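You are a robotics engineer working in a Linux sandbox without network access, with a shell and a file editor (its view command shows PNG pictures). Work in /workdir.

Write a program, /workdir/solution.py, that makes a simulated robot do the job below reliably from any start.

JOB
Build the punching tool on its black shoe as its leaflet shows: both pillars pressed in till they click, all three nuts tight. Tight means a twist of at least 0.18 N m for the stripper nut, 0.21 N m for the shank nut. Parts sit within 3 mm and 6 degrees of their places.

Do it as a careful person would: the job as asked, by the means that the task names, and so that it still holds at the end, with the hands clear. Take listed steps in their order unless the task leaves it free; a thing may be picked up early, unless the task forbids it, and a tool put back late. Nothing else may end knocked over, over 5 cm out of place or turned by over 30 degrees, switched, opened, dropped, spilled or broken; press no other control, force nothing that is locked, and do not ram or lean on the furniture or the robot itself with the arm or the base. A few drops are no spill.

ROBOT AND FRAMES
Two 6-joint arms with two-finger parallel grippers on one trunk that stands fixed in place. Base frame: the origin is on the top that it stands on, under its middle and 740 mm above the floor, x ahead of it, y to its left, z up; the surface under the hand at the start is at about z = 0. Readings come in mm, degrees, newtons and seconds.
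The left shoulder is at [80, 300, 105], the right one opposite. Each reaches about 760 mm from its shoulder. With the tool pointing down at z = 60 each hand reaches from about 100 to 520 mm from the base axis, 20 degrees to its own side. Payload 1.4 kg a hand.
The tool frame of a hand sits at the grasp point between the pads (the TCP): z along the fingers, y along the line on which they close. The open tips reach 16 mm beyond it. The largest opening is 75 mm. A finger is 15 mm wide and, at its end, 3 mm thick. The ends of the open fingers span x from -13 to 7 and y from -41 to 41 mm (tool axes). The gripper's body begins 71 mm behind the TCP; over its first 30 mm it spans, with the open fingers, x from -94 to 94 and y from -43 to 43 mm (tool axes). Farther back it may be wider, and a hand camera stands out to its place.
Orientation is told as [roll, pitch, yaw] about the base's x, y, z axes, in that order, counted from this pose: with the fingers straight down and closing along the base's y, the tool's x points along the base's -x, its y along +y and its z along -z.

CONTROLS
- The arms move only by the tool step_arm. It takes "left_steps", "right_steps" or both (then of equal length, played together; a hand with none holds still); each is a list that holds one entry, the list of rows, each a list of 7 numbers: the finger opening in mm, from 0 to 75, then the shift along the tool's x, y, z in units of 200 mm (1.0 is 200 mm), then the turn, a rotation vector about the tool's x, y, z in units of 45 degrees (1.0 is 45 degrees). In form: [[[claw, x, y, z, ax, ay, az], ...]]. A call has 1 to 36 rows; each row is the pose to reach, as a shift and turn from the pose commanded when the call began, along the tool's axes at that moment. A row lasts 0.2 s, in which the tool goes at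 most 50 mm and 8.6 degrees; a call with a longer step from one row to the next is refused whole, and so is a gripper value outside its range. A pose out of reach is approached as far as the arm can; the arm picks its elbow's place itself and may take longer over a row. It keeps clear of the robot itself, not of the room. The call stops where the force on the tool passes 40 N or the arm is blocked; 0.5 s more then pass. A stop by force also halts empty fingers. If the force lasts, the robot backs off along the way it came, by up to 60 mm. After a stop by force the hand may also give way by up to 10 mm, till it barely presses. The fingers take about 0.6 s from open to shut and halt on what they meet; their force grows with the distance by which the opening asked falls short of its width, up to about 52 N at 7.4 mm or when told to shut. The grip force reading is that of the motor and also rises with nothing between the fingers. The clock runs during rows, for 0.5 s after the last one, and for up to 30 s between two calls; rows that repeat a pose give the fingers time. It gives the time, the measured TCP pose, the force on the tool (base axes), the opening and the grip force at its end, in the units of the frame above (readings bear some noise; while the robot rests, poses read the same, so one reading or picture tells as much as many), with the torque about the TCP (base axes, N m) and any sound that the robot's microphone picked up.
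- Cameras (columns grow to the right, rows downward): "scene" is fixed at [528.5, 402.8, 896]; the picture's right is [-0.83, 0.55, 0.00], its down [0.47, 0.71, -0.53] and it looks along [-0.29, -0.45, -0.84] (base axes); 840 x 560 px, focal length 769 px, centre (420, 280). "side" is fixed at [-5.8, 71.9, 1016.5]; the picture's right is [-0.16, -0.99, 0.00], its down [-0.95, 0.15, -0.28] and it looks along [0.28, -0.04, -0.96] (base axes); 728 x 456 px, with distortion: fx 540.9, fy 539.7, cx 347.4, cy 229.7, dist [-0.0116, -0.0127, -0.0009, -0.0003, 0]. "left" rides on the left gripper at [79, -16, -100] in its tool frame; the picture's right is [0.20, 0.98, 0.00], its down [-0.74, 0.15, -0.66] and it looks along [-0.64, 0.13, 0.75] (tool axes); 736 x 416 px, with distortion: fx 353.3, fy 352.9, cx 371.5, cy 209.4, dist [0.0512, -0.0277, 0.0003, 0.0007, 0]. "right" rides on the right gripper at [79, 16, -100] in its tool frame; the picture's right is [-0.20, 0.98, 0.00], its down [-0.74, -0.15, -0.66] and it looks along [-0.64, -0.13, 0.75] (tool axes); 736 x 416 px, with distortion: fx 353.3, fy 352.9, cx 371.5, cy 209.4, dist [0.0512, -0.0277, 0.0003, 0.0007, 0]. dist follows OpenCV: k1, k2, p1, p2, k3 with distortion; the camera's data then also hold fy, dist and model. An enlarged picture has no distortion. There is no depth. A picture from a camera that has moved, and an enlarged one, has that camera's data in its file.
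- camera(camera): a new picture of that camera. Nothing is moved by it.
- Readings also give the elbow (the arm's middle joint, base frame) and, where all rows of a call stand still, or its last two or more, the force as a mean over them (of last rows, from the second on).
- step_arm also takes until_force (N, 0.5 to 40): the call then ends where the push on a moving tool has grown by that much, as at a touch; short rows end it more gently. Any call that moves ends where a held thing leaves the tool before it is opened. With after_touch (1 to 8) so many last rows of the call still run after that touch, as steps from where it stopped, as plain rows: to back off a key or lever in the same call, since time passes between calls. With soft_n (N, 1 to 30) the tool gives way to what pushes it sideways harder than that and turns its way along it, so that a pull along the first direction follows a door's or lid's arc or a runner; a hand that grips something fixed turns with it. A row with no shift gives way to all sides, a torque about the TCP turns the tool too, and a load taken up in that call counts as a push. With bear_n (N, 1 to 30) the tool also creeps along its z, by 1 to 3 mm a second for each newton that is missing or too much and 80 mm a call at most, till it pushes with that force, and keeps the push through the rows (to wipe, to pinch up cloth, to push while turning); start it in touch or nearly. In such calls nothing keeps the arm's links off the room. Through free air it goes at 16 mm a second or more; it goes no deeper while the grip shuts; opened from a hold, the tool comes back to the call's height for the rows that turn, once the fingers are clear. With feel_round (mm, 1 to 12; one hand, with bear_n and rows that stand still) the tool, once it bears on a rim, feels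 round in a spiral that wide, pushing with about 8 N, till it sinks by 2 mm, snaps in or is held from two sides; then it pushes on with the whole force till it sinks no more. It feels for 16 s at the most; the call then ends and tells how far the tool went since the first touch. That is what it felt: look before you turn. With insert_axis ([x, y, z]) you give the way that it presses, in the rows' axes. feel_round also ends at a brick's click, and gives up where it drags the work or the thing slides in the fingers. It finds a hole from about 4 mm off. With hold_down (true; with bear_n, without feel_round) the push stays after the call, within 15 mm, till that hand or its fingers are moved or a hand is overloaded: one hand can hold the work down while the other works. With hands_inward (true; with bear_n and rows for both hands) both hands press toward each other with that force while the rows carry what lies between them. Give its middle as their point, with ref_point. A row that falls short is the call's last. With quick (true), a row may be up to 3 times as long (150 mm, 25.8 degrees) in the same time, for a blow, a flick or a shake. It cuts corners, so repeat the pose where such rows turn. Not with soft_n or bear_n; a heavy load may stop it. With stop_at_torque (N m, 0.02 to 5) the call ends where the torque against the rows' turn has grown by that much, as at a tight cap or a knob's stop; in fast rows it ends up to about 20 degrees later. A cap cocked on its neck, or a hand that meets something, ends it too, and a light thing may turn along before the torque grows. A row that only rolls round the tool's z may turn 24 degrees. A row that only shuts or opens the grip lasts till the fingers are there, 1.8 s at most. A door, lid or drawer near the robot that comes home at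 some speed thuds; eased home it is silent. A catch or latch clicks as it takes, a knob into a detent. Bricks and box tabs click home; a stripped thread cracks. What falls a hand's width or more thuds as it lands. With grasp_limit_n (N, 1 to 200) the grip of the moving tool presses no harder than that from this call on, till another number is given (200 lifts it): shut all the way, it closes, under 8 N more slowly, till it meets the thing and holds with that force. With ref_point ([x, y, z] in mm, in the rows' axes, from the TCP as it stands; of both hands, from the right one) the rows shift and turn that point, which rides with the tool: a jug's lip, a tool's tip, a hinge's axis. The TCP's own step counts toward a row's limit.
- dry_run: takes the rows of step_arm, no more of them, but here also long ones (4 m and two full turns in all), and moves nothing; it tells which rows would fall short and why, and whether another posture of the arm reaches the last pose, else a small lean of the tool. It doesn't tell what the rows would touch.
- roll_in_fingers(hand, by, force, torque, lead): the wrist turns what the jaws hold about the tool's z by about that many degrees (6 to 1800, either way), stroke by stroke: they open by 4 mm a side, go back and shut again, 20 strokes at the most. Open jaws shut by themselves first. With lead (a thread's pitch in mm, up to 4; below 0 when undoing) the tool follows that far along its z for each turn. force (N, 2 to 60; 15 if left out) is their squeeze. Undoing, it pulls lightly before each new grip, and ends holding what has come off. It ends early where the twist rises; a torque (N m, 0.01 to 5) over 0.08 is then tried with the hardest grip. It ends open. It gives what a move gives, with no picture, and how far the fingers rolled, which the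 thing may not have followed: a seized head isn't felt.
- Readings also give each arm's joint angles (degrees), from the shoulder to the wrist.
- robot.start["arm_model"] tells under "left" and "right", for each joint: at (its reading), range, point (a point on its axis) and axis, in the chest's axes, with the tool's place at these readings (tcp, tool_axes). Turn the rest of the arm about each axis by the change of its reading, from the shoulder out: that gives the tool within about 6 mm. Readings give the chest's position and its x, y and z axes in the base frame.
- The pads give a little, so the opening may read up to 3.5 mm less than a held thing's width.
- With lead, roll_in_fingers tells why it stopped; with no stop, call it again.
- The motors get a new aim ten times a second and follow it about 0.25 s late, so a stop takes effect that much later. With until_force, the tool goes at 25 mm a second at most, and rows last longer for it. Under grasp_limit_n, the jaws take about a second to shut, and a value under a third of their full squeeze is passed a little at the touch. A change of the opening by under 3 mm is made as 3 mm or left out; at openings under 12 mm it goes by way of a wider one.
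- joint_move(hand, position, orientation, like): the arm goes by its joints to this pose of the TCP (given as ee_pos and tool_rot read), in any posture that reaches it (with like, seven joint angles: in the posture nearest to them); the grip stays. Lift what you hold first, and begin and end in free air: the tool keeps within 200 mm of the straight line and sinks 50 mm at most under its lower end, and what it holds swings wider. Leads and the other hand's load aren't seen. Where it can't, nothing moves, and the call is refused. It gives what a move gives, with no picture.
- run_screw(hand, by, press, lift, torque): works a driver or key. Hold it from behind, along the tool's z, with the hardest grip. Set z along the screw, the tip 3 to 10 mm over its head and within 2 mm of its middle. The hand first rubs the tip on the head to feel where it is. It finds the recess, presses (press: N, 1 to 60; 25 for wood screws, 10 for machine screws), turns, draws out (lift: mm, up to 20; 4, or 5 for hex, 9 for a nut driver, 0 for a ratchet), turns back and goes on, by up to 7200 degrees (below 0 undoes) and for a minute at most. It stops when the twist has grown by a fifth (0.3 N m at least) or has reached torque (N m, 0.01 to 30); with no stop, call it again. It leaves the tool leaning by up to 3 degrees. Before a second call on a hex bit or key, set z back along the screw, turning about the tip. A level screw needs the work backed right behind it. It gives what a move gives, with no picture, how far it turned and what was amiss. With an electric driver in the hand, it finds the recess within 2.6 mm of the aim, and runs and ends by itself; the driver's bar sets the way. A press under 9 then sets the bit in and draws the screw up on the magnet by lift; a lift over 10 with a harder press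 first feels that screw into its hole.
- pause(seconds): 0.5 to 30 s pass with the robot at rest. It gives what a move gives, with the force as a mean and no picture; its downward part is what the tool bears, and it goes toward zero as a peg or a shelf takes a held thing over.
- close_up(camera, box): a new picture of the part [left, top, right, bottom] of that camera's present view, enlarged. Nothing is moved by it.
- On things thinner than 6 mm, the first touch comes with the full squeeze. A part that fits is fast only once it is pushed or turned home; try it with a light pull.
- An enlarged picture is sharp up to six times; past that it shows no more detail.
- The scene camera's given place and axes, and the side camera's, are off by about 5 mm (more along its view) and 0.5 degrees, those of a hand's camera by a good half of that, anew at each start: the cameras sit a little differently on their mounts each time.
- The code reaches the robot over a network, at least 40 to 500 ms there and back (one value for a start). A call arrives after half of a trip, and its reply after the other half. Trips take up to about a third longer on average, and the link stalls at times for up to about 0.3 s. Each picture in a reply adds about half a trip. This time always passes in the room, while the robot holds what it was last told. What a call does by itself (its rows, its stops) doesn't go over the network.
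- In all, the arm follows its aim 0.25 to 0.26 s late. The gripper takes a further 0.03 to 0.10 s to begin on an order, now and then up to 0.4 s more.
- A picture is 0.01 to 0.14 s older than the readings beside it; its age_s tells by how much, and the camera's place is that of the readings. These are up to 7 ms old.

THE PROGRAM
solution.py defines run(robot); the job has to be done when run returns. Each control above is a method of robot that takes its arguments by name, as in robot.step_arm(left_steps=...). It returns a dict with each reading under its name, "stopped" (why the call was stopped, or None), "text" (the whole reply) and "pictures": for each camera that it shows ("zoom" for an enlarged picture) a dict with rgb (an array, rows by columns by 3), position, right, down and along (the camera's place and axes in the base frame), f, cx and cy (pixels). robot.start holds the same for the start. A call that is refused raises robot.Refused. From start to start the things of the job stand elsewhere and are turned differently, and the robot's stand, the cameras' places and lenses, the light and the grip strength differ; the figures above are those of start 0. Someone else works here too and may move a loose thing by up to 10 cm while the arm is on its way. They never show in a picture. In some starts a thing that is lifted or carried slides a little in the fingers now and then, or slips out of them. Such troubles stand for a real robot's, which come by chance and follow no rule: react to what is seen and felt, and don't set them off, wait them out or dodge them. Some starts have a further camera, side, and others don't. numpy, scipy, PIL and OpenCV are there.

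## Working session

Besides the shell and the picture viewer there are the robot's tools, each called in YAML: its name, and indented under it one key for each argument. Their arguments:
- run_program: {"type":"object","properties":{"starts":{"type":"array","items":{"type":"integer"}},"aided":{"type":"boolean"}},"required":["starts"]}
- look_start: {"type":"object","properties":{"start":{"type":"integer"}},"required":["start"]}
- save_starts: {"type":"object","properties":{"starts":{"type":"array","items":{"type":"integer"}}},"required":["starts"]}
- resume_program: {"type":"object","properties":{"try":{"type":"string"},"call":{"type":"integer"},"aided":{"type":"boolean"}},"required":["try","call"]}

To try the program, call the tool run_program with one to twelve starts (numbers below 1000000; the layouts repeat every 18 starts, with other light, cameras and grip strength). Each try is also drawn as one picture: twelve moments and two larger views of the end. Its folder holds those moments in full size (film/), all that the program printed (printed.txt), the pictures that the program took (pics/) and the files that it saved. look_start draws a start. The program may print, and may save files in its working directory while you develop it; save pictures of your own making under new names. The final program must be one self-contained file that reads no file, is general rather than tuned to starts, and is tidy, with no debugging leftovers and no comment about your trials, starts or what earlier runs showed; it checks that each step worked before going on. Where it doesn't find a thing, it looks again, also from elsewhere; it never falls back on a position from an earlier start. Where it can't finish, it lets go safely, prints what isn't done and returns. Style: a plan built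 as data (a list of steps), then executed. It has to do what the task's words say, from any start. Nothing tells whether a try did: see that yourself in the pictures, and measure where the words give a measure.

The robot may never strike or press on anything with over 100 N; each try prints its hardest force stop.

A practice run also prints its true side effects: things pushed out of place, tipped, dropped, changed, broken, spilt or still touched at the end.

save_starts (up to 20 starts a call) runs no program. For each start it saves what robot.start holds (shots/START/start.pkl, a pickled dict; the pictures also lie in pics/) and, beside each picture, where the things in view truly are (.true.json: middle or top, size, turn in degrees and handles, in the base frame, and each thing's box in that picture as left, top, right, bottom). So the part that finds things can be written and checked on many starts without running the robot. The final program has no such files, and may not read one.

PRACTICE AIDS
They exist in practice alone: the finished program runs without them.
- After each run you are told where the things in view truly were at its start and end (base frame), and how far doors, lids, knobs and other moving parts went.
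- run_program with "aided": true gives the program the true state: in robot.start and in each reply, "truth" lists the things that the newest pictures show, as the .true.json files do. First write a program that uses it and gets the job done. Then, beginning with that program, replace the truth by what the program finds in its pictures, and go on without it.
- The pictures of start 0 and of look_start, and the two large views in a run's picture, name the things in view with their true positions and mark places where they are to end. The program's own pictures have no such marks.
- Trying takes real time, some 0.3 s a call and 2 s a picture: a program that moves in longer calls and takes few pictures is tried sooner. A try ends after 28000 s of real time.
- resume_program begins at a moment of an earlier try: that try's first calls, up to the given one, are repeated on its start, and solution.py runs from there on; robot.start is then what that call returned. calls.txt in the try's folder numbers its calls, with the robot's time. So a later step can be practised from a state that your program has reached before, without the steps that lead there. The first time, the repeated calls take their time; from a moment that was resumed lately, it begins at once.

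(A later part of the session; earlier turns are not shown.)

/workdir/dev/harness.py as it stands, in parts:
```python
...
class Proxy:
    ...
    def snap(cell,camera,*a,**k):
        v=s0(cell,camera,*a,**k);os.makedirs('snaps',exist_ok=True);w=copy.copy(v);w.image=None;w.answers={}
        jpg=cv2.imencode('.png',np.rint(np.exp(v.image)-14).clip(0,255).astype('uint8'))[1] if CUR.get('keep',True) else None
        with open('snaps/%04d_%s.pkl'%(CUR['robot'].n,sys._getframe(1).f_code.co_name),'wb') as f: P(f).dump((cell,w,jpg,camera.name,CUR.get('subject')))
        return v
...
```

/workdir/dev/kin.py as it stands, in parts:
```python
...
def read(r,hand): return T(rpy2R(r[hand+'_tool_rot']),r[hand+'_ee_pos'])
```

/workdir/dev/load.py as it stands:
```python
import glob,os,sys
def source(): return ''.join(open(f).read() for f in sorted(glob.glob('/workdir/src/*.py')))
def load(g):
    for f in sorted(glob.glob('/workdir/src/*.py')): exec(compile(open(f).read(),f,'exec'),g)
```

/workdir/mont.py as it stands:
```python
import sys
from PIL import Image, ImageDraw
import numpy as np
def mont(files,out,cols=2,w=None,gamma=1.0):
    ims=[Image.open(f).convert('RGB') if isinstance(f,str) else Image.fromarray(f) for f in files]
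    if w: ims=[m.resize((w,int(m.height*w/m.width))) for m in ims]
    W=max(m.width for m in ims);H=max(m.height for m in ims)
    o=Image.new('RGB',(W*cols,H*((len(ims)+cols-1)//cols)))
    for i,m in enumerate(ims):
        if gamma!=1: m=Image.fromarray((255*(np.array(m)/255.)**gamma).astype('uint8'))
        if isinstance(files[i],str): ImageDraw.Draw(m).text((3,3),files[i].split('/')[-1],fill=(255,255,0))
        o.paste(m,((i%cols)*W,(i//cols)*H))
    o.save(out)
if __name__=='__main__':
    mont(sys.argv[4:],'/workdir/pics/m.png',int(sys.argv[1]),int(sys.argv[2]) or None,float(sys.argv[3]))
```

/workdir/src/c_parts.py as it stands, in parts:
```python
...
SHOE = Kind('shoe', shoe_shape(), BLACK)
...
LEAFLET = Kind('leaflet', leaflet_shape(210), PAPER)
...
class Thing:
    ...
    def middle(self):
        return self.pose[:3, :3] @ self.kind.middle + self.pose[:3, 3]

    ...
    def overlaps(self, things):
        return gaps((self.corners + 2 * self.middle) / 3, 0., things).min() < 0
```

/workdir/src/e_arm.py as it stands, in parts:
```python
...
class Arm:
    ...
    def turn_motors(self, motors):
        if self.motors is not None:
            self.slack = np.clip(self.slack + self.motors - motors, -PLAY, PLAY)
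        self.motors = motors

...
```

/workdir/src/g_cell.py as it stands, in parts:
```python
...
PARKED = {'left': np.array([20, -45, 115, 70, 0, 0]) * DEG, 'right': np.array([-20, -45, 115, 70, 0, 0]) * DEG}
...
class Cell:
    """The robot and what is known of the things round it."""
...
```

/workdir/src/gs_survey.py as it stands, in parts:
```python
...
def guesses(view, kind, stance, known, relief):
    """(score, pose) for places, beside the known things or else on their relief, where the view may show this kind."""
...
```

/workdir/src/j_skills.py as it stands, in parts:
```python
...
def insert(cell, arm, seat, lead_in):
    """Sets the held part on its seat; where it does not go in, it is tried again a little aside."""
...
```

View /workdir/pics/m.png

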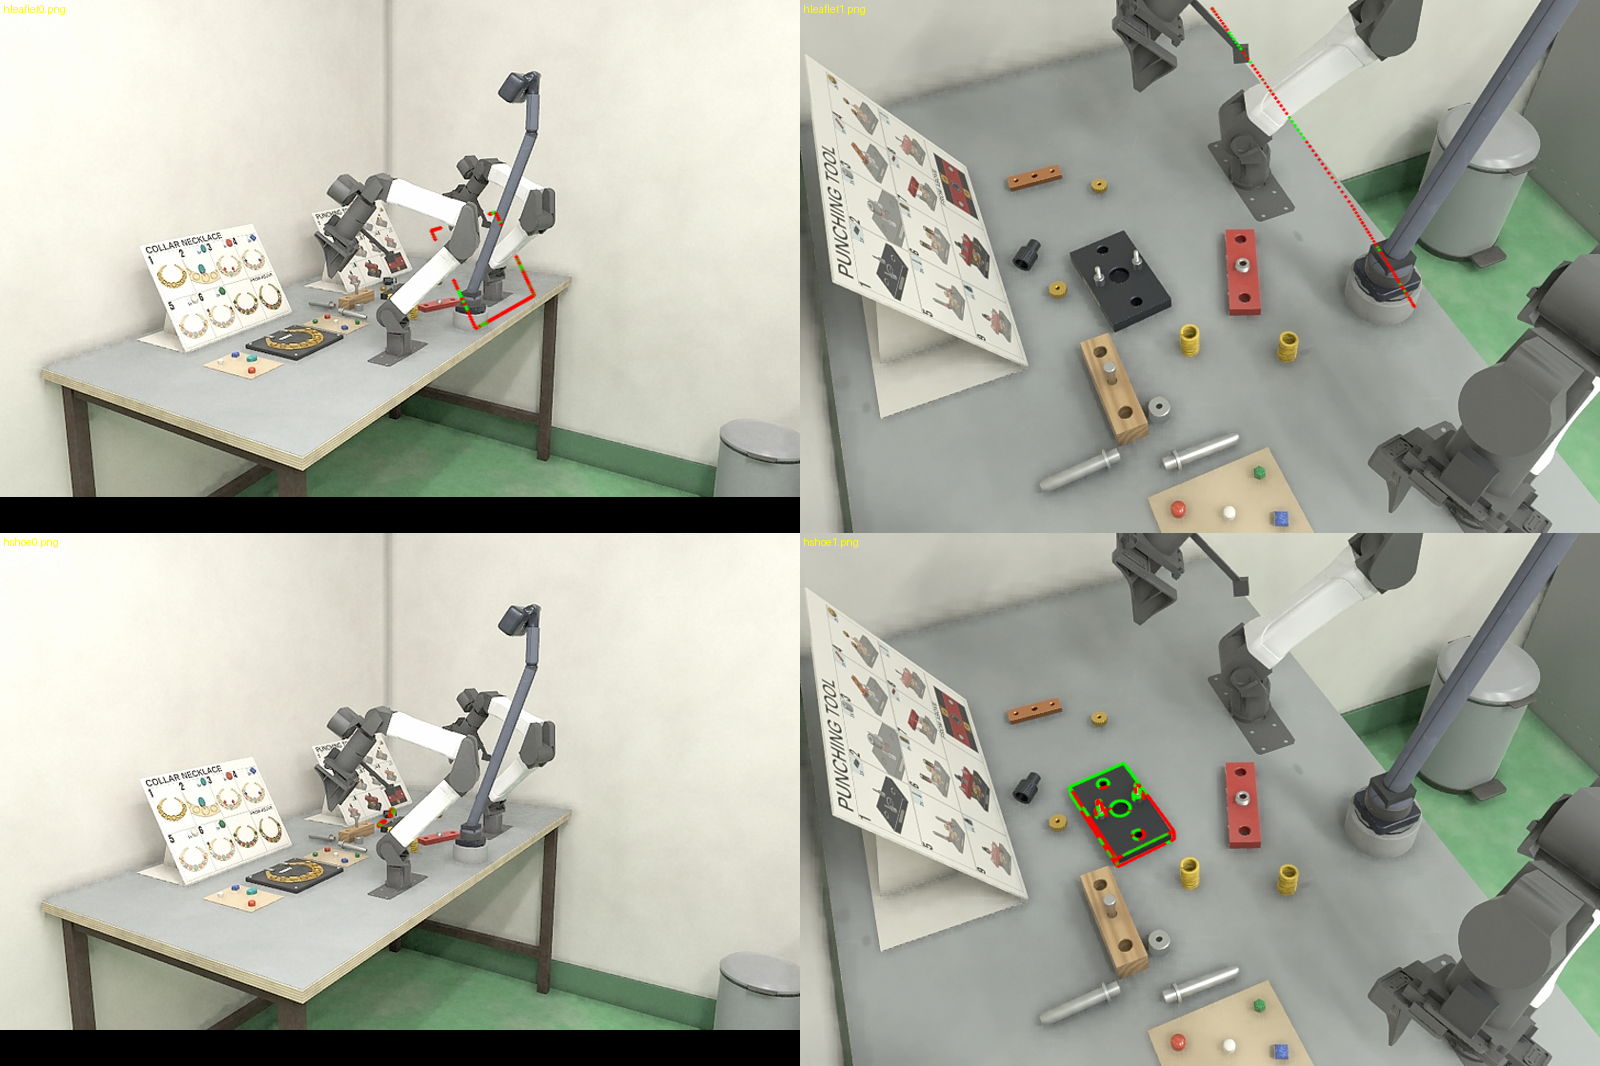

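```bash
cd /workdir; ls shots | sort -n | tr '\n' ' '; echo; ls -d runs/*/ | wc -l; for d in runs/0[4-6]*; do [ -f $d/pics/000_scene.png ] && echo -n "$(basename $d) "; done; echo; grep -n "def leaflet_shape" -A14 src/c_parts.py; sed -n 1,238p src/d_view.py
```

```text
0 1 2 3 4 5 6 7 8 9 10 11 12 13 14 15 16 17 145 148 151 155 
165
041_start7 043_start64 043_start65 043_start75 043_start76 043_start79 043_start81 048_start66 048_start67 048_start69 048_start70 048_start71 048_start94 053_start84 053_start87 053_start90 053_start91 053_start92 053_start93 053_start95 053_start97 054_start100 054_start101 054_start102 054_start103 054_start105 054_start108 054_start109 054_start111 055_start104 055_start106 055_start107 055_start110 055_start112 055_start113 055_start114 055_start115 055_start116 055_start117 056_start120 056_start121 056_start122 056_start123 056_start124 056_start125 056_start128 056_start133 057_start121 057_start122 057_start123 057_start124 057_start125 057_start128 057_start133 057_start144 063_start145 063_start146 063_start147 063_start148 063_start149 063_start150 063_start151 063_start152 063_start153 066_start154 066_start155 066_start156 066_start157 066_start158 066_start159 066_start160 066_start161 066_start162 066_start163 
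50:def leaflet_shape(half):
51-    face = [(0, -half, 0), (0, half, 0), (150, half, 265), (150, -half, 265)]
52-    return Shape(8.).line(*face, face[0]).hull(face + [(193, -half, 0), (193, half, 0)])
53-
54-
55-@functools.cache
56-def hand_shape(opening):
57-    """The two fingers and the gripper's body in the tool frame, with the fingers' outlines."""
58-    shape = Shape(1.5)
59-    for sign in (-1, 1):
60-        def at(*corners):
61-            return [(x, sign * (y + opening / 2), z) for x, y, z in corners]
62-        shape.line(*at((7, 23, -50), (6.8, 7.2, -11.5), (6.3, 2.7, 16), (6.3, 0, 16),
63-                       (-5.7, 0, 16), (-25.8, 0, -10), (-43.2, 0, -35)))
64-        middle = [(6.8, 0, -11.5), (6.8, 7.2, -11.5), (-27, 0, -11.5), (-27, 7.2, -11.5)]


# ---------------------------------------------------------------- pictures and fitting shapes to them

class Lens:
    """A camera without its picture. pose is the camera's: x right, y down, z ahead."""

    def __init__(self, picture):
        self.f, self.centre = picture['f'], np.array([picture['cx'], picture['cy']]) - .5
        self.size = np.array(picture['rgb'].shape[1::-1])
        axes = np.array([picture['right'], picture['down'], picture['along']]).T
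        self.pose = self.given = pose_of(Rotation.from_matrix(axes).as_matrix(), picture['position'])
        self.screens = []  # (shape, its pose from the camera, margin) of the robot's own parts
        self.greys = []  # the table's colour in the wide views so far

    def project(self, points):
        """Pixels of points that are given in the camera's frame."""
        return self.f * points[..., :2] / np.maximum(points[..., 2:], 1.) + self.centre

    def box_round(self, points, margin):
        """The part of the picture, for a close-up, that holds the points and margin mm round them."""
        pixels = self.project(points)
        low, high = pixels.min(0).clip(0, self.size), pixels.max(0).clip(0, self.size)
        span = high - low + 2 * margin * self.f / max(np.median(points[:, 2]), 50)
        half = self.size / 2 * np.clip((span / self.size).max(), 1 / 6, 1)
        middle = ((low + high) / 2).clip(half, self.size - half)
        return np.rint(np.r_[middle - half, middle + half]).astype(int).tolist()

    def shows(self, points, screens=(), border=3, whole=False):
        pixels = self.project(points)
        seen = (points[:, 2] > 10) & ((pixels > border) & (pixels < self.size - 1 - border)).all(1)
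        for shape, pose, margin in () if whole else [*self.screens, *screens]:
            if seen.any():
                back = inv(pose)
                seen[seen] = ~shape.hides(back[:3, 3], carry(back, points[seen]), margin)
        return seen

    def outline(self, shape, pose, screens=(), whole=False):
        """The visible edge points of a shape at a pose (from the camera), their pixels and normals."""
        points, tangents = shape.edges(inv(pose)[:3, 3])
        ahead = carry(pose, points)
        seen = slice(None) if whole else self.shows(ahead, screens)
        points, ahead, tangents = points[seen], ahead[seen], tangents[seen] @ pose[:3, :3].T
        along = tangents[:, :2] - ahead[:, :2] * tangents[:, 2:] / ahead[:, 2:]
        keep = norm(along, axis=1) > .25
        return points[keep], ahead[keep], unit(along[keep, ::-1] * [-1, 1])


def cells_of(pixels, scale, chart):
    """Rows and columns of the pixels in a chart that has cells of scale x scale pixels and a rim of one cell."""
    cells = np.rint((pixels - scale // 2) / scale + 1).astype(int)
    return cells[..., 1].clip(0, chart.shape[0] - 1), cells[..., 0].clip(0, chart.shape[1] - 1)


TINTS = np.float32([[0, 1, 0], [1, -1, 1], [0, 0, -1]])  # from red, green and blue to brightness, redness, yellowness


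class View(Lens):
    """One picture, free of distortion."""

    def __init__(self, picture):
        super().__init__(picture)
        rgb = picture['rgb']
        if picture.get('dist') is not None:
            lens = np.array([[self.f, 0, self.centre[0]], [0, picture['fy'], self.centre[1]], [0, 0, 1]])
            plain = lens.copy()
            plain[1, 1] = self.f
            rgb = cv2.undistort(rgb, lens, np.array(picture['dist'], float), None, plain)
        self.image = np.log(rgb.astype(np.float32) + 14)
        self.grey = np.median(self.image[:len(rgb) // 2:5, ::5] @ TINTS, (0, 1))  # the table's colour
        self.answers = {}

    def find_edges(self, pixels, normals, reach):
        """For each pixel, the offset along its normal to the likeliest edge, and that edge's clearness."""
        stride = max(1., reach / 14)
        count = int(np.ceil(reach / stride)) + 3
        image = self.blurred(.6 * round(stride) + .15)
        offsets = np.arange(-count, count + 1) * stride
        grid = (pixels[:, None, None] + offsets[:, None, None] * normals[:, None, None]
                + np.arange(-3, 4)[:, None] * stride * (normals[:, ::-1] * [1, -1])[:, None, None])
        grid = grid.reshape(len(pixels), -1, 2).astype(np.float32)
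        samples = cv2.remap(image, grid, None, cv2.INTER_LINEAR, borderMode=cv2.BORDER_REPLICATE)
        profile = samples.reshape(len(pixels), len(offsets), -1, 3).mean(2)
        slope = norm(profile[:, 2:] - profile[:, :-2], axis=2)
        before, middle, after = slope[:, :-2], slope[:, 1:-1], slope[:, 2:]
        floor = max(.045, 2.2 * np.percentile(slope, 30))
        clear = np.where((middle >= before) & (middle > after), middle ** 2 / (middle ** 2 + floor ** 2), 0)
        offsets = offsets[2:-2]
        best = np.argmax(clear * middle ** .25 * np.exp(-.7 * (offsets / reach) ** 2), 1)
        pick = np.arange(len(pixels)), best
        bend = np.minimum(before[pick] - 2 * middle[pick] + after[pick], -1e-6)
        return offsets[best] + stride * np.clip((before[pick] - after[pick]) / (2 * bend), -.5, .5), clear[pick]

    def blurred(self, sigma):
        if sigma not in self.answers:
            self.answers[sigma] = cv2.GaussianBlur(self.image, (0, 0), sigma)
        return self.answers[sigma]

    def tints(self):
        """The colour of each pixel."""
        return self.blurred(1.15) @ TINTS - self.grey

    def has_colour(self, colour, zoom):
        """A chart of the pixels that have this colour; steel also has to shine out of its surroundings."""
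        off = self.tints() - np.float32(colour)
        same = (abs(off[..., 0]) < .65) & (norm(off[..., 1:], axis=2) < .1 + .3 * norm(colour[1:]))
        if colour is STEEL:
            same &= cv2.morphologyEx(off[..., 0], cv2.MORPH_TOPHAT, np.ones((int(28 * zoom),) * 2)) > .14
        return np.pad(same.astype(np.float32), 1)

    def edge_maps(self, scale):
        """How clearly an edge runs through each cell of scale x scale pixels, for 8 directions."""
        if ('edges', scale) not in self.answers:
            image = cv2.GaussianBlur(self.image, (0, 0), .55 * scale + .25)
            image = image[scale // 2::scale, scale // 2::scale]
            gx, gy = (cv2.Sobel(image, cv2.CV_32F, k, 1 - k) / 4 for k in (1, 0))
            floor = max(.08, 2.5 * float(np.median(norm(gx, axis=2))))
            maps = []
            for angle in np.arange(8) * np.pi / 8:
                cos, sin = np.float32(np.cos(angle)), np.float32(np.sin(angle))
                across = ((gx * cos + gy * sin) ** 2).sum(2)
                along = ((gy * cos - gx * sin) ** 2).sum(2)
                clear = (across - 2 * along).clip(0) / (across + along + floor ** 2)
                maps.append(np.pad(clear - .5 * cv2.blur(clear, (11, 11)), 1))
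            self.answers['edges', scale] = np.array(maps, np.float32)
        return self.answers['edges', scale]

    def edge_score(self, pixels, normals, scale):
        """Looks up the edge maps; pixels outside the picture count as no edge."""
        direction = np.rint(np.arctan2(normals[..., 1], normals[..., 0]) * 8 / np.pi).astype(int) % 8
        maps = self.edge_maps(scale)
        return maps[direction, *cells_of(pixels, scale, maps[0])]

    def best_slide(self, outlines, reach):
        """The shift in the picture, of up to reach pixels, that lays the outlines best on its edges."""
        pixels = self.project(np.vstack([o[1] for o in outlines]))
        normals = np.vstack([o[2] for o in outlines])
        if len(pixels) < 8:
            return np.zeros(2)
        thin, scale = 1 + len(pixels) // 260, int(np.clip(reach // 22, 2, 6))
        steps = np.arange(-int(reach / scale), int(reach / scale) + 1) * scale
        slides = np.stack(np.meshgrid(steps, steps), -1).reshape(-1, 2)
        score = self.edge_score(pixels[::thin] + slides[:, None], normals[::thin], scale).mean(1)
        return slides[np.argmax(score * (1 - .2 * (norm(slides, axis=1) / reach) ** 2))].astype(float)


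class FixedCamera:
    """A camera that stands in the room."""

    def __init__(self, robot, name):
        self.name, self.lens = name, Lens(robot.start['pictures'][name])
        self.eye = self.lens.given

    def locate(self, view):
        view.pose = self.eye


def sides(pixels):
    """Which points of an outline lie in its left, its right, its front and its rear half."""
    offsets = pixels - pixels.mean(0)
    along, across = np.linalg.svd(offsets, full_matrices=False)[2] @ offsets.T
    return [sign * (2 * way - way.min() - way.max()) >= 0 for way in (across, along) for sign in (-1, 1)]


class Sighting:
    """A shape in a view; place(x) gives its pose from the camera for the unknowns x."""

    def __init__(self, view, shape, screens, place):
        self.view, self.shape, self.place, self.screens = view, shape, place, screens
        self.support, self.count = 0., 0  # the share of its outline's points that lie on edges, and their number
        self.hits = self.places = None  # for each point, how well it does, and where it is across the view in mm

    def even_support(self, leeway):
        """The support, cut down where it rests on edges that fall together, or on one half of the outline."""
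        if not self.support:
            return 0.
        weights = 1 / KDTree(self.places).query_ball_point(self.places, 1.3, return_length=True)
        halves = [np.average(self.hits[side], weights=weights[side]) + leeway for side in sides(self.places)]
        return min(self.support, np.average(self.hits, weights=weights) + .06, *halves)

    def outline(self, x):
        return self.view.outline(self.shape, self.place(x), self.screens)

    def equations(self, x, reach, slide=None):
        """Rows of the linearised fit in mm: their gradients, misses and clearness."""
        view, pose = self.view, self.place(x)
        points, ahead, normals = self.outline(x)
        self.count, self.support = len(points), 0.
        if len(points) < 4:
            return np.zeros((0, len(x))), np.zeros(0), np.zeros(0), np.zeros(0)
        size = ahead[:, 2] / view.f
        if slide is None:
            miss, clear = view.find_edges(view.project(ahead), normals, max(2., reach / np.median(size)))
        else:
            miss, clear = normals @ slide, np.ones(len(points))
        push = np.c_[normals, -np.sum(normals * ahead[:, :2], 1) / ahead[:, 2]] @ pose[:3, :3]
        back = inv(pose)
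        change = np.array([back @ self.place(x + step) - np.eye(4) for step in np.eye(len(x)) * 1e-5]) * 1e5
        twist = np.c_[change[:, :3, 3], change[:, 2, 1], change[:, 0, 2], change[:, 1, 0]]
        self.hits, self.places = clear * (abs(miss) < np.maximum(1.2, .5 / size)), view.project(ahead) * size.mean()
        self.support = self.hits.mean()
        return np.c_[push, np.cross(points, push)] @ twist.T, miss * size, clear, np.hypot(.2, .5 * size)


NARROW = (3., 2., 1.2, .8, .6)
WIDE = (6., 4.5, *NARROW)


def fit(sightings, start, spread, search=0., reaches=NARROW):
    """Moves the unknowns till the shapes lie on the pictures' edges.

    spread is how uncertain the start is (deviations or a covariance), search how far in mm the
    shapes may lie from it in the pictures. Gives the unknowns and their covariance.
    """
    start = np.array(start, float)
    prior = inv(np.diag(np.square(spread)) if np.ndim(spread) == 1 else spread)
    x, known = start, prior
    for reach in ([None] if search else []) + list(reaches):
        slides = {}
        for view in {s.view for s in sightings} if reach is None else ():
            outlines = [s.outline(x) for s in sightings if s.view is view]
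            depths = np.concatenate([o[1][:, 2] for o in outlines])
            if len(depths):
                slides[view] = view.best_slide(outlines, search * view.f / np.median(depths))
        rows = [s.equations(x, reach, slides.get(s.view)) for s in sightings]
        share = np.concatenate([np.full(len(r[1]), 25 / (25 + len(r[1]))) for r in rows])
        gradient, miss, clear, noise = (np.concatenate(column) for column in zip(*rows))
        step = np.zeros(len(x))
        for narrowing in (1., .6, .4, .3):
            scale = np.maximum(noise, (reach or 8.) * narrowing)
            left = miss - gradient @ step
            weight = share * clear / (1 + (left / scale) ** 2) ** 2 / np.maximum(noise, .4 * scale) ** 2
            known = prior + gradient.T @ (weight[:, None] * gradient)
            step = np.linalg.solve(known, prior @ (start - x) + gradient.T @ (weight * miss))
        x = x + step
    for sighting in sightings:
        sighting.equations(x, .6)
    return x, inv(known)
```

save_starts:
  starts: [1000,1001,1002,1003,1004,1005,1006,1007,1008,1009,1010,1011,1012,1013,1014,1015,1016,1017,1018,1019]

```text
shots/1000: start.pkl, pics/000_scene.true.json, pics/000_right.true.json, pics/000_left.true.json, pics/000_side.true.json
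shots/1001: start.pkl, pics/000_scene.true.json, pics/000_right.true.json, pics/000_left.true.json, pics/000_side.true.json
shots/1002: start.pkl, pics/000_scene.true.json, pics/000_right.true.json, pics/000_left.true.json, pics/000_side.true.json
shots/1003: start.pkl, pics/000_scene.true.json, pics/000_right.true.json, pics/000_left.true.json, pics/000_side.true.json
shots/1004: start.pkl, pics/000_scene.true.json, pics/000_right.true.json, pics/000_left.true.json, pics/000_side.true.json
shots/1005: start.pkl, pics/000_scene.true.json, pics/000_right.true.json, pics/000_left.true.json, pics/000_side.true.json
shots/1006: start.pkl, pics/000_scene.true.json, pics/000_right.true.json, pics/000_left.true.json, pics/000_side.true.json
shots/1007: start.pkl, pics/000_scene.true.json, pics/000_right.true.json, pics/000_left.true.json, pics/000_side.true.json
shots/1008: start.pkl, pics/000_scene.true.json, pics/000_right.true.json, pics/000_left.true.json, pics/000_side.true.json
shots/1009: start.pkl, pics/000_scene.true.json, pics/000_right.true.json, pics/000_left.true.json, pics/000_side.true.json
shots/1010: start.pkl, pics/000_scene.true.json, pics/000_right.true.json, pics/000_left.true.json, pics/000_side.true.json
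shots/1011: start.pkl, pics/000_scene.true.json, pics/000_right.true.json, pics/000_left.true.json, pics/000_side.true.json
shots/1012: start.pkl, pics/000_scene.true.json, pics/000_right.true.json, pics/000_left.true.json, pics/000_side.true.json
shots/1013: start.pkl, pics/000_scene.true.json, pics/000_right.true.json, pics/000_left.true.json, pics/000_side.true.json
shots/1014: start.pkl, pics/000_scene.true.json, pics/000_right.true.json, pics/000_left.true.json, pics/000_side.true.json
shots/1015: start.pkl, pics/000_scene.true.json, pics/000_right.true.json, pics/000_left.true.json, pics/000_side.true.json
shots/1016: start.pkl, pics/000_scene.true.json, pics/000_right.true.json, pics/000_left.true.json, pics/000_side.true.json
shots/1017: start.pkl, pics/000_scene.true.json, pics/000_right.true.json, pics/000_left.true.json, pics/000_side.true.json
shots/1018: start.pkl, pics/000_scene.true.json, pics/000_right.true.json, pics/000_left.true.json, pics/000_side.true.json
shots/1019: start.pkl, pics/000_scene.true.json, pics/000_right.true.json, pics/000_left.true.json, pics/000_side.true.json
```

```bash
cd /workdir; cat > dev/marks.py <<'E'
import sys;sys.path.insert(0,'/workdir/dev')
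from harness import *
def load(f):
    d=json.load(open(f[:-4]+'.json'));d['rgb']=np.array(Image.open(f).convert('RGB'));return d
def truth(st):
    st=st if os.path.exists(f'/workdir/shots/{st}') else st%18
    o={}
    for f in glob.glob(f'/workdir/shots/{st}/pics/*.true.json'):
        for t in json.load(open(f))['things']: o[t['name']]=t
    return o
class R:
    Refused=Exception
    def __init__(s,start): s.start=start;s.pics={}
    def close_up(s,camera,box): return {'pictures':{'zoom':s.pics[camera]}}
def cases():
    seen=set()
    for d in sorted(glob.glob('/workdir/runs/0[3-9]*_start*')):
        st=int(d.split('start')[-1])
        if st in seen or not os.path.exists(d+'/pics/000_scene.png'): continue
        start=pickle.load(open(f'/workdir/shots/{st%18}/start.pkl','rb'))
        start['pictures'].pop('side',None)
        r=R(start)
        for n in ('side','scene'):
            if os.path.exists(d+f'/pics/000_{n}.png'):
                p=start['pictures'][n]=load(d+f'/pics/000_{n}.png')
                for f in sorted(glob.glob(d+'/pics/0[01]?_zoom.png')):
                    if norm(np.array(json.load(open(f[:-4]+'.json'))['position'])-p['position'])<1: r.pics[n]=load(f);break
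        if len(r.pics)<len(start['pictures'])-2: continue
        seen.add(st);c=Cell(r)
        for a in c.arms: a.turn_motors(PARKED[a.name])
        yield st,c
    for d in sorted(glob.glob('/workdir/shots/1???')):
        r=R(pickle.load(open(d+'/start.pkl','rb')));r.pics=r.start['pictures']
        yield int(d.split('/')[-1]),Cell(r)
if __name__=='__main__':
  for st,c in cases():
    T=truth(st);vs=[c.snap(k) for k in c.cameras];out=[]
    for kind,name in ((LEAFLET,'punching tool leaflet'),(SHOE,'die shoe')):
        t=np.array(T[name]['centre'][:2])
        g=[(s,Thing(kind,p),cam.name) for v,cam in zip(vs,c.cameras) for s,p in guesses(v,kind,kind.usual,c.things,None)]
        good=max((x for x in g if norm(x[1].middle[:2]-t)<45),key=lambda x:x[0],default=None)
        bad=max((x for x in g if norm(x[1].middle[:2]-t)>=45 and not x[1].overlaps(c.things)),key=lambda x:x[0],default=None)
        out.append(f"{t} good {good and round(float(good[0]),2)} {good and good[2]} bad {bad and round(float(bad[0]),2)} {bad and bad[1].middle[:2].round()} {bad and bad[2]}"+(' <<<' if not good or bad and bad[0]>good[0]*.8 else ''))
        if good: c.things.append(good[1])
    print(st,' | '.join(out),flush=True)
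E
timeout 560 dev/py /workdir/dev/marks.py 2>&1 | cut -c1-200
```

```text
Traceback (most recent call last):
  File "/workdir/dev/marks.py", line 36, in <module>
    for st,c in cases():
                ~~~~~^^
  File "/workdir/dev/marks.py", line 25, in cases
    p=start['pictures'][n]=load(d+f'/pics/000_{n}.png')
                           ~~~~^^^^^^^^^^^^^^^^^^^^^^^^
  File "/workdir/dev/marks.py", line 4, in load
    d=json.load(open(f[:-4]+'.json'));d['rgb']=np.array(Image.open(f).convert('RGB'));return d
                ~~~~^^^^^^^^^^^^^^^^
FileNotFoundError: [Errno 2] No such file or directory: '/workdir/runs/041_start7/pics/000_scene.json'
```

```bash
cd /workdir; sed -i "s#not os.path.exists(d+'/pics/000_scene.png')#not os.path.exists(d+'/pics/000_scene.json') or not os.path.exists(d+'/pics/000_scene.png')#" dev/marks.py; timeout 570 dev/py /workdir/dev/marks.py 2>&1 | cut -c1-200
```

```text
Traceback (most recent call last):
  File "/workdir/dev/marks.py", line 39, in <module>
    t=np.array(T[name]['centre'][:2])
               ~^^^^^^
KeyError: 'punching tool leaflet'
```

```bash
cd /workdir; cat > /tmp/b.py <<'E'
import sys;sys.path.insert(0,'/workdir/dev')
from marks import *
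for st in sorted(map(int,os.listdir('/workdir/shots')),key=lambda s:(s%18,s)):
    T=truth(st);print(st%18,st,[(n,T[n]['centre'][:2],T[n]['yaw']) for n in T if 'leafl' in n or 'shoe' in n])
E
dev/py /tmp/b.py
```

```text
0 0 [('die shoe', [330.0, -50.0], -90.0), ('necklace leaflet', [609.0, 540.0], -90.0)]
0 1008 [('die shoe', [330.0, -50.0], -90.0)]
1 1 [('die shoe', [295.0, -7.0], -164.0)]
1 145 [('die shoe', [295.0, -7.0], -164.0)]
1 1009 [('die shoe', [295.0, -7.0], -164.0)]
2 2 [('die shoe', [217.0, 88.0], 106.0)]
2 1010 [('die shoe', [217.0, 88.0], 106.0)]
3 3 [('die shoe', [340.0, -41.0], -169.0)]
3 1011 [('die shoe', [340.0, -41.0], -169.0)]
4 4 [('die shoe', [324.0, -172.0], -89.0)]
4 148 [('die shoe', [324.0, -172.0], -89.0)]
4 1012 [('die shoe', [324.0, -172.0], -89.0)]
5 5 [('die shoe', [282.0, 30.0], 175.0)]
5 1013 [('die shoe', [282.0, 30.0], 175.0)]
6 6 [('die shoe', [273.0, -194.0], -89.0), ('necklace leaflet', [559.0, 440.0], -90.0)]
6 1014 [('die shoe', [273.0, -194.0], -89.0)]
7 7 [('die shoe', [179.0, 35.0], -5.0)]
7 151 [('die shoe', [179.0, 35.0], -5.0)]
7 1015 [('die shoe', [179.0, 35.0], -5.0)]
8 8 [('die shoe', [179.0, -61.0], 167.0)]
8 1016 [('die shoe', [179.0, -61.0], 167.0)]
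9 9 [('die shoe', [200.0, -8.0], 87.0)]
9 1017 [('die shoe', [200.0, -8.0], 87.0)]
10 10 [('die shoe', [185.0, -144.0], 167.0)]
10 1000 [('die shoe', [185.0, -144.0], 167.0)]
10 1018 [('die shoe', [185.0, -144.0], 167.0)]
11 11 [('die shoe', [332.0, -175.0], 96.0)]
11 155 [('die shoe', [332.0, -175.0], 96.0), ('punching tool leaflet', [584.0, -300.0], -91.0)]
11 1001 [('die shoe', [332.0, -175.0], 96.0)]
11 1019 [('die shoe', [332.0, -175.0], 96.0), ('punching tool leaflet', [584.0, -300.0], -91.0), ('necklace leaflet', [609.0, 390.0], -90.0)]
12 12 [('die shoe', [268.0, -26.0], -87.0)]
12 1002 [('die shoe', [268.0, -26.0], -87.0)]
13 13 [('die shoe', [343.0, -198.0], -90.0)]
13 1003 [('die shoe', [343.0, -198.0], -90.0)]
14 14 [('die shoe', [330.0, -50.0], -90.0)]
14 1004 [('die shoe', [330.0, -50.0], -90.0)]
15 15 [('die shoe', [346.0, -54.0], -93.0)]
15 1005 [('die shoe', [346.0, -54.0], -93.0)]
16 16 [('die shoe', [340.0, -19.0], 134.0)]
16 1006 [('die shoe', [340.0, -19.0], 134.0)]
17 17 [('die shoe', [326.0, -230.0], 179.0)]
17 1007 [('die shoe', [326.0, -230.0], 179.0)]
```

```bash
cd /workdir; cat > /tmp/e.py <<'E'
import re
s=open('/workdir/dev/marks.py').read()
s=s[:s.index("if __name__")]+'''if __name__=='__main__':
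  for st,c in cases():
    vs=[c.snap(k) for k in c.cameras];out=[]
    for kind in (LEAFLET,SHOE):
        g=sorted([(s,Thing(kind,p),cam.name) for v,cam in zip(vs,c.cameras) for s,p in guesses(v,kind,kind.usual,c.things,None)],key=lambda x:-x[0])
        g=[x for x in g[:300] if not x[1].overlaps(c.things)]
        top=[]
        for x in g:
            if all(norm(x[1].middle-y[1].middle)>70 for y in top): top.append(x)
        out.append(' '.join(f"{x[0]:.2f} {x[1].middle[:2].round().astype(int)} {x[2][:2]}" for x in top[:2])+(' <<<' if len(top)>1 and top[1][0]>top[0][0]*.8 else ''))
        if top: c.things.append(top[0][1])
    print(st%18,st,' | '.join(out),'SHOEBAD'*bool(norm(c.things[-1].middle[:2]-truth(st)['die shoe']['centre'][:2])>25),flush=True)
'''
open('/workdir/dev/marks.py','w').write(s)
E
dev/py /tmp/e.py; timeout 570 dev/py /workdir/dev/marks.py 2>&1 | sort -n | cut -c1-200
```

```text
0 1008 0.38 [613 -49] si 0.26 [612  76] sc | 0.60 [328 -45] si 0.11 [370  24] sc 
0 108 0.43 [613 -38] si 0.25 [601  84] si | 0.62 [332 -41] si 0.16 [267 -87] sc 
0 144 0.35 [613 -60] si 0.26 [612  87] sc | 0.48 [328 -45] sc 0.18 [ 191 -102] si 
0 162 0.39 [624 -60] si 0.23 [613 106] si | 0.58 [336 -56] si 0.18 [ 515 -320] sc 
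0 90 0.36 [601 -49] si 0.21 [613  29] sc | 0.51 [328 -52] si 0.17 [ 313 -121] si 
1 1009 0.42 [513 -49] si 0.28 [513  76] si | 0.48 [309 -10] sc 0.18 [240  28] si 
1 109 0.40 [524 -35] si 0.24 [534 146] si | 0.45 [298  -3] si 0.25 [ 554 -316] si 
1 145 0.41 [523 -63] si 0.22 [524 120] si | 0.45 [298 -14] si 0.27 [534 261] sc 
1 163 0.39 [524 -60] si 0.21 [523  68] si | 0.47 [294 -10] sc 0.23 [374  51] si 
1 91 0.36 [513 -46] si 0.23 [502  73] sc | 0.49 [294  -7] si 0.24 [ 557 -316] si 
2 1010 0.34 [601   6] si 0.20 [601 129] sc | 0.56 [225  81] sc 0.18 [179 135] si 
2 110 0.35 [601   6] si 0.21 [ 490 -423] si | 0.44 [217  81] si 0.14 [470  28] si 
2 128 0.37 [613   6] si 0.30 [ 524 -404] si <<< | 0.52 [217  89] si 0.14 [156 154] sc 
2 146 0.29 [601  21] sc 0.29 [ 69 109] sc <<< | 0.50 [210  85] sc 0.11 [160 135] sc 
2 92 0.39 [590   4] si 0.23 [612 126] sc | 0.50 [206  81] si 0.15 [ 240 -511] si 
3 1011 0.33 [546 -82] sc 0.26 [546  51] sc | 0.51 [340 -41] si 0.16 [416 -30] sc 
3 111 0.36 [590 -82] si 0.21 [557  62] si | 0.47 [351 -45] si 0.18 [ -8 265] si 
3 147 0.39 [557 -71] si 0.29 [557  73] si | 0.39 [347 -33] si 0.24 [ 347 -396] sc 
3 75 0.35 [557 -82] si 0.27 [557  40] sc | 0.49 [340 -49] sc 0.19 [ 557 -320] si 
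3 93 0.36 [567 -74] si 0.26 [646 -82] si | 0.49 [351 -52] sc 0.13 [386   9] si 
4 1012 0.27 [ 590 -196] si 0.22 [567 -52] sc | 0.50 [ 321 -175] si 0.17 [ 538 -484] si 
4 112 0.29 [ 590 -230] sc 0.26 [ 80 117] sc <<< | 0.52 [ 317 -171] sc 0.17 [ -27 -446] si 
4 148 0.39 [ 599 -188] si 0.16 [578  12] si | 0.39 [ 324 -175] si 0.19 [ 282 -236] si 
4 76 0.30 [ 588 -210] sc 0.22 [579  21] sc | 0.43 [ 321 -171] sc 0.18 [ 313 -266] sc 
4 94 0.38 [ 590 -196] si 0.32 [ 620 -314] sc <<< | 0.50 [ 317 -179] sc 0.16 [ 328 -251] si 
5 1013 0.37 [65 19] sc 0.34 [624  40] si <<< | 0.59 [282  24] si 0.20 [512 158] sc 
5 113 0.39 [601  54] sc 0.23 [623 190] sc | 0.46 [282  28] si 0.23 [ 252 -270] sc 
5 149 0.33 [624  51] sc 0.24 [490 201] sc | 0.50 [286  32] sc 0.15 [386  16] sc 
5 95 0.32 [624  51] sc 0.22 [533 204] si | 0.51 [282  32] si 0.19 [435  32] si 
6 1014 0.35 [ 568 -179] sc 0.24 [568  32] sc | 0.53 [ 271 -194] si 0.24 [-39 127] si 
6 114 0.38 [ 557 -171] si 0.36 [557   9] si <<< | 0.48 [ 267 -198] si 0.19 [ 393 -167] sc 
6 150 0.42 [ 568 -149] si 0.26 [568  21] si | 0.48 [ 275 -194] si 0.23 [ 481 -423] sc 
7 1015 0.36 [601  40] si 0.16 [601 -49] si | 0.58 [175  32] si 0.19 [ 557 -408] sc 
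7 115 0.35 [590  40] sc 0.24 [ 157 -213] si | 0.59 [175  32] si 0.19 [  72 -102] sc 
7 133 0.34 [590  43] si 0.22 [599 149] sc | 0.59 [179  35] si 0.18 [-12 177] sc 
7 151 0.38 [601  40] si 0.20 [ 468 -341] si | 0.59 [179  35] si 0.18 [332  -7] sc 
7 79 0.33 [579  51] sc 0.23 [ 180 -216] si | 0.55 [175  39] si 0.16 [ 271 -316] sc 
7 97 0.36 [590  43] si 0.24 [645 126] si | 0.56 [179  35] si 0.19 [ 554 -278] sc 
8 1016 0.36 [601 -57] si 0.22 [612  98] sc | 0.49 [179 -52] sc 0.17 [389 -18] si 
8 116 0.35 [624 -79] sc 0.24 [635  98] sc | 0.59 [179 -52] si 0.25 [259 -56] sc 
8 152 0.35 [624 -38] sc 0.22 [624 120] si | 0.56 [179 -64] si 0.20 [  7 188] sc 
9 1017 0.35 [568 -49] si 0.21 [568  76] si | 0.46 [206 -10] sc 0.24 [-31 100] si 
9 117 0.40 [568 -46] si 0.24 [568  43] si | 0.51 [198  -3] si 0.24 [523 276] sc 
9 153 0.41 [568 -49] si 0.23 [579 132] si | 0.52 [202  -7] si 0.22 [557 249] sc 
9 81 0.28 [579 -57] sc 0.20 [468  15] sc | 0.35 [202  -3] sc 0.21 [275  16] sc 
10 100 0.29 [601 -90] sc 0.22 [534   1] si | 0.53 [ 187 -140] si 0.15 [  19 -442] si 
10 1000 0.44 [613 -71] si 0.25 [  44 -484] sc | 0.60 [ 191 -148] si 0.20 [ 554 -381] sc 
10 1018 0.43 [613 -82] si 0.28 [634   1] si | 0.50 [ 194 -140] sc 0.15 [ 378 -499] sc 
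10 154 0.40 [613 -71] si 0.26 [613  29] sc | 0.47 [ 194 -140] sc 0.16 [519 284] sc 
10 64 0.45 [613 -82] si 0.27 [635  18] si | 0.50 [ 187 -144] si 0.15 [  95 -106] si 
11 1001 0.30 [ 590 -301] si 0.24 [ 590 -113] sc | 0.55 [ 336 -175] si 0.18 [ 470 -339] sc 
11 101 0.45 [ 590 -290] si 0.22 [523 301] si | 0.47 [ 324 -186] sc 0.20 [ 420 -263] sc 
11 1019 0.27 [624 328] si 0.20 [ 579 -293] sc | 0.48 [ 321 -175] sc 0.24 [ 416 -530] sc 
11 155 0.37 [  46 -179] sc 0.33 [ 590 -312] sc <<< | 0.48 [ 328 -171] sc 0.15 [-39 142] si 
11 65 0.41 [ 579 -301] si 0.23 [468 320] si | 0.48 [ 332 -175] si 0.24 [ 431 -175] sc 
12 1002 0.46 [524 -27] si 0.30 [524 162] sc | 0.45 [275 -37] sc 0.15 [347  77] si 
12 102 0.36 [535 -27] si 0.23 [434  15] sc | 0.50 [271 -22] sc 0.23 [263  54] si 
12 120 0.30 [535 -27] si 0.23 [535 162] sc | 0.58 [267 -30] si 0.15 [301  35] sc 
12 156 0.35 [545 -30] si 0.24 [535 151] si | 0.61 [279 -30] si 0.21 [259 104] sc 
12 66 0.31 [545 -19] si 0.21 [535 117] si | 0.50 [275 -22] si 0.21 [ 546 -343] sc 
12 84 0.34 [523 -19] si 0.22 [523  59] si | 0.42 [279 -33] sc 0.19 [ 557 -305] si 
13 1003 0.44 [ 601 -160] si 0.18 [601   6] si | 0.53 [ 340 -198] si 0.22 [ 454 -201] sc 
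13 103 0.43 [ 613 -160] si 0.21 [601  29] sc | 0.48 [ 343 -201] si 0.26 [527 188] sc 
13 121 0.33 [ 612 -168] sc 0.30 [  69 -179] sc <<< | 0.39 [ 351 -205] sc 0.30 [-46 -72] si 
13 157 0.34 [ 613 -149] si 0.27 [590  18] sc | 0.52 [ 343 -194] si 0.17 [512 326] sc 
13 67 0.37 [ 601 -168] sc 0.31 [601  32] sc <<< | 0.47 [ 332 -201] sc 0.21 [ 435 -224] si 
14 1004 0.32 [624 -60] si 0.21 [497 -81] si | 0.50 [328 -56] si 0.20 [ -8 177] sc 
14 104 0.43 [624 -49] si 0.24 [624 132] si | 0.47 [332 -49] si 0.16 [454  32] sc 
14 122 0.40 [613 -60] si 0.23 [357 228] si | 0.60 [324 -56] si 0.11 [244 188] sc 
14 158 0.35 [635 -60] si 0.23 [624 120] si | 0.50 [336 -52] si 0.18 [324  24] sc 
15 1005 0.38 [613 -49] si 0.26 [612  87] si | 0.52 [347 -56] si 0.22 [347  16] sc 
15 105 0.38 [612 -46] si 0.21 [590 109] sc | 0.50 [351 -56] si 0.19 [279 -83] sc 
15 123 0.27 [612 -41] si 0.19 [590 106] si | 0.58 [340 -56] si 0.20 [ 554 -331] sc 
15 159 0.40 [612 -46] si 0.29 [601 151] si | 0.55 [340 -52] sc 0.10 [370  12] si 
15 69 0.40 [613 -38] si 0.30 [ 57 -41] sc | 0.56 [347 -52] si 0.14 [382   9] sc 
15 87 0.38 [601 -38] si 0.26 [ 80 129] sc | 0.50 [340 -45] sc 0.16 [275 -94] si 
16 1006 0.30 [557 -60] si 0.22 [557  18] si | 0.47 [343 -33] sc 0.22 [ 49 169] sc 
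16 106 0.34 [579 -57] sc 0.22 [579  87] sc | 0.51 [347 -14] sc 0.28 [416  43] sc 
16 124 0.33 [568 -38] si 0.23 [502 106] si | 0.53 [340 -18] si 0.22 [ 523 -358] sc 
16 160 0.36 [557 -57] si 0.26 [579 120] sc | 0.40 [343 -22] sc 0.17 [554 276] sc 
16 70 0.29 [568 -38] sc 0.23 [557 129] si <<< | 0.43 [343 -10] sc 0.22 [ 34 154] sc 
17 1007 0.33 [  46 -493] si 0.28 [ 635 -193] si <<< | 0.46 [ 328 -213] sc 0.19 [ 374 -282] sc 
17 107 0.46 [ 624 -204] si 0.24 [634  26] si | 0.50 [ 340 -228] sc 0.17 [374 173] sc 
17 125 0.43 [ 624 -204] si 0.24 [624 217] si | 0.42 [ 336 -236] si 0.19 [ 389 -308] sc 
17 161 0.28 [ 635 -216] sc 0.22 [634 337] si <<< | 0.52 [ 332 -243] sc 0.19 [443 322] si 
17 71 0.35 [ 635 -238] sc 0.24 [ 524 -246] si | 0.44 [ 332 -232] si 0.19 [519 223] sc 
```

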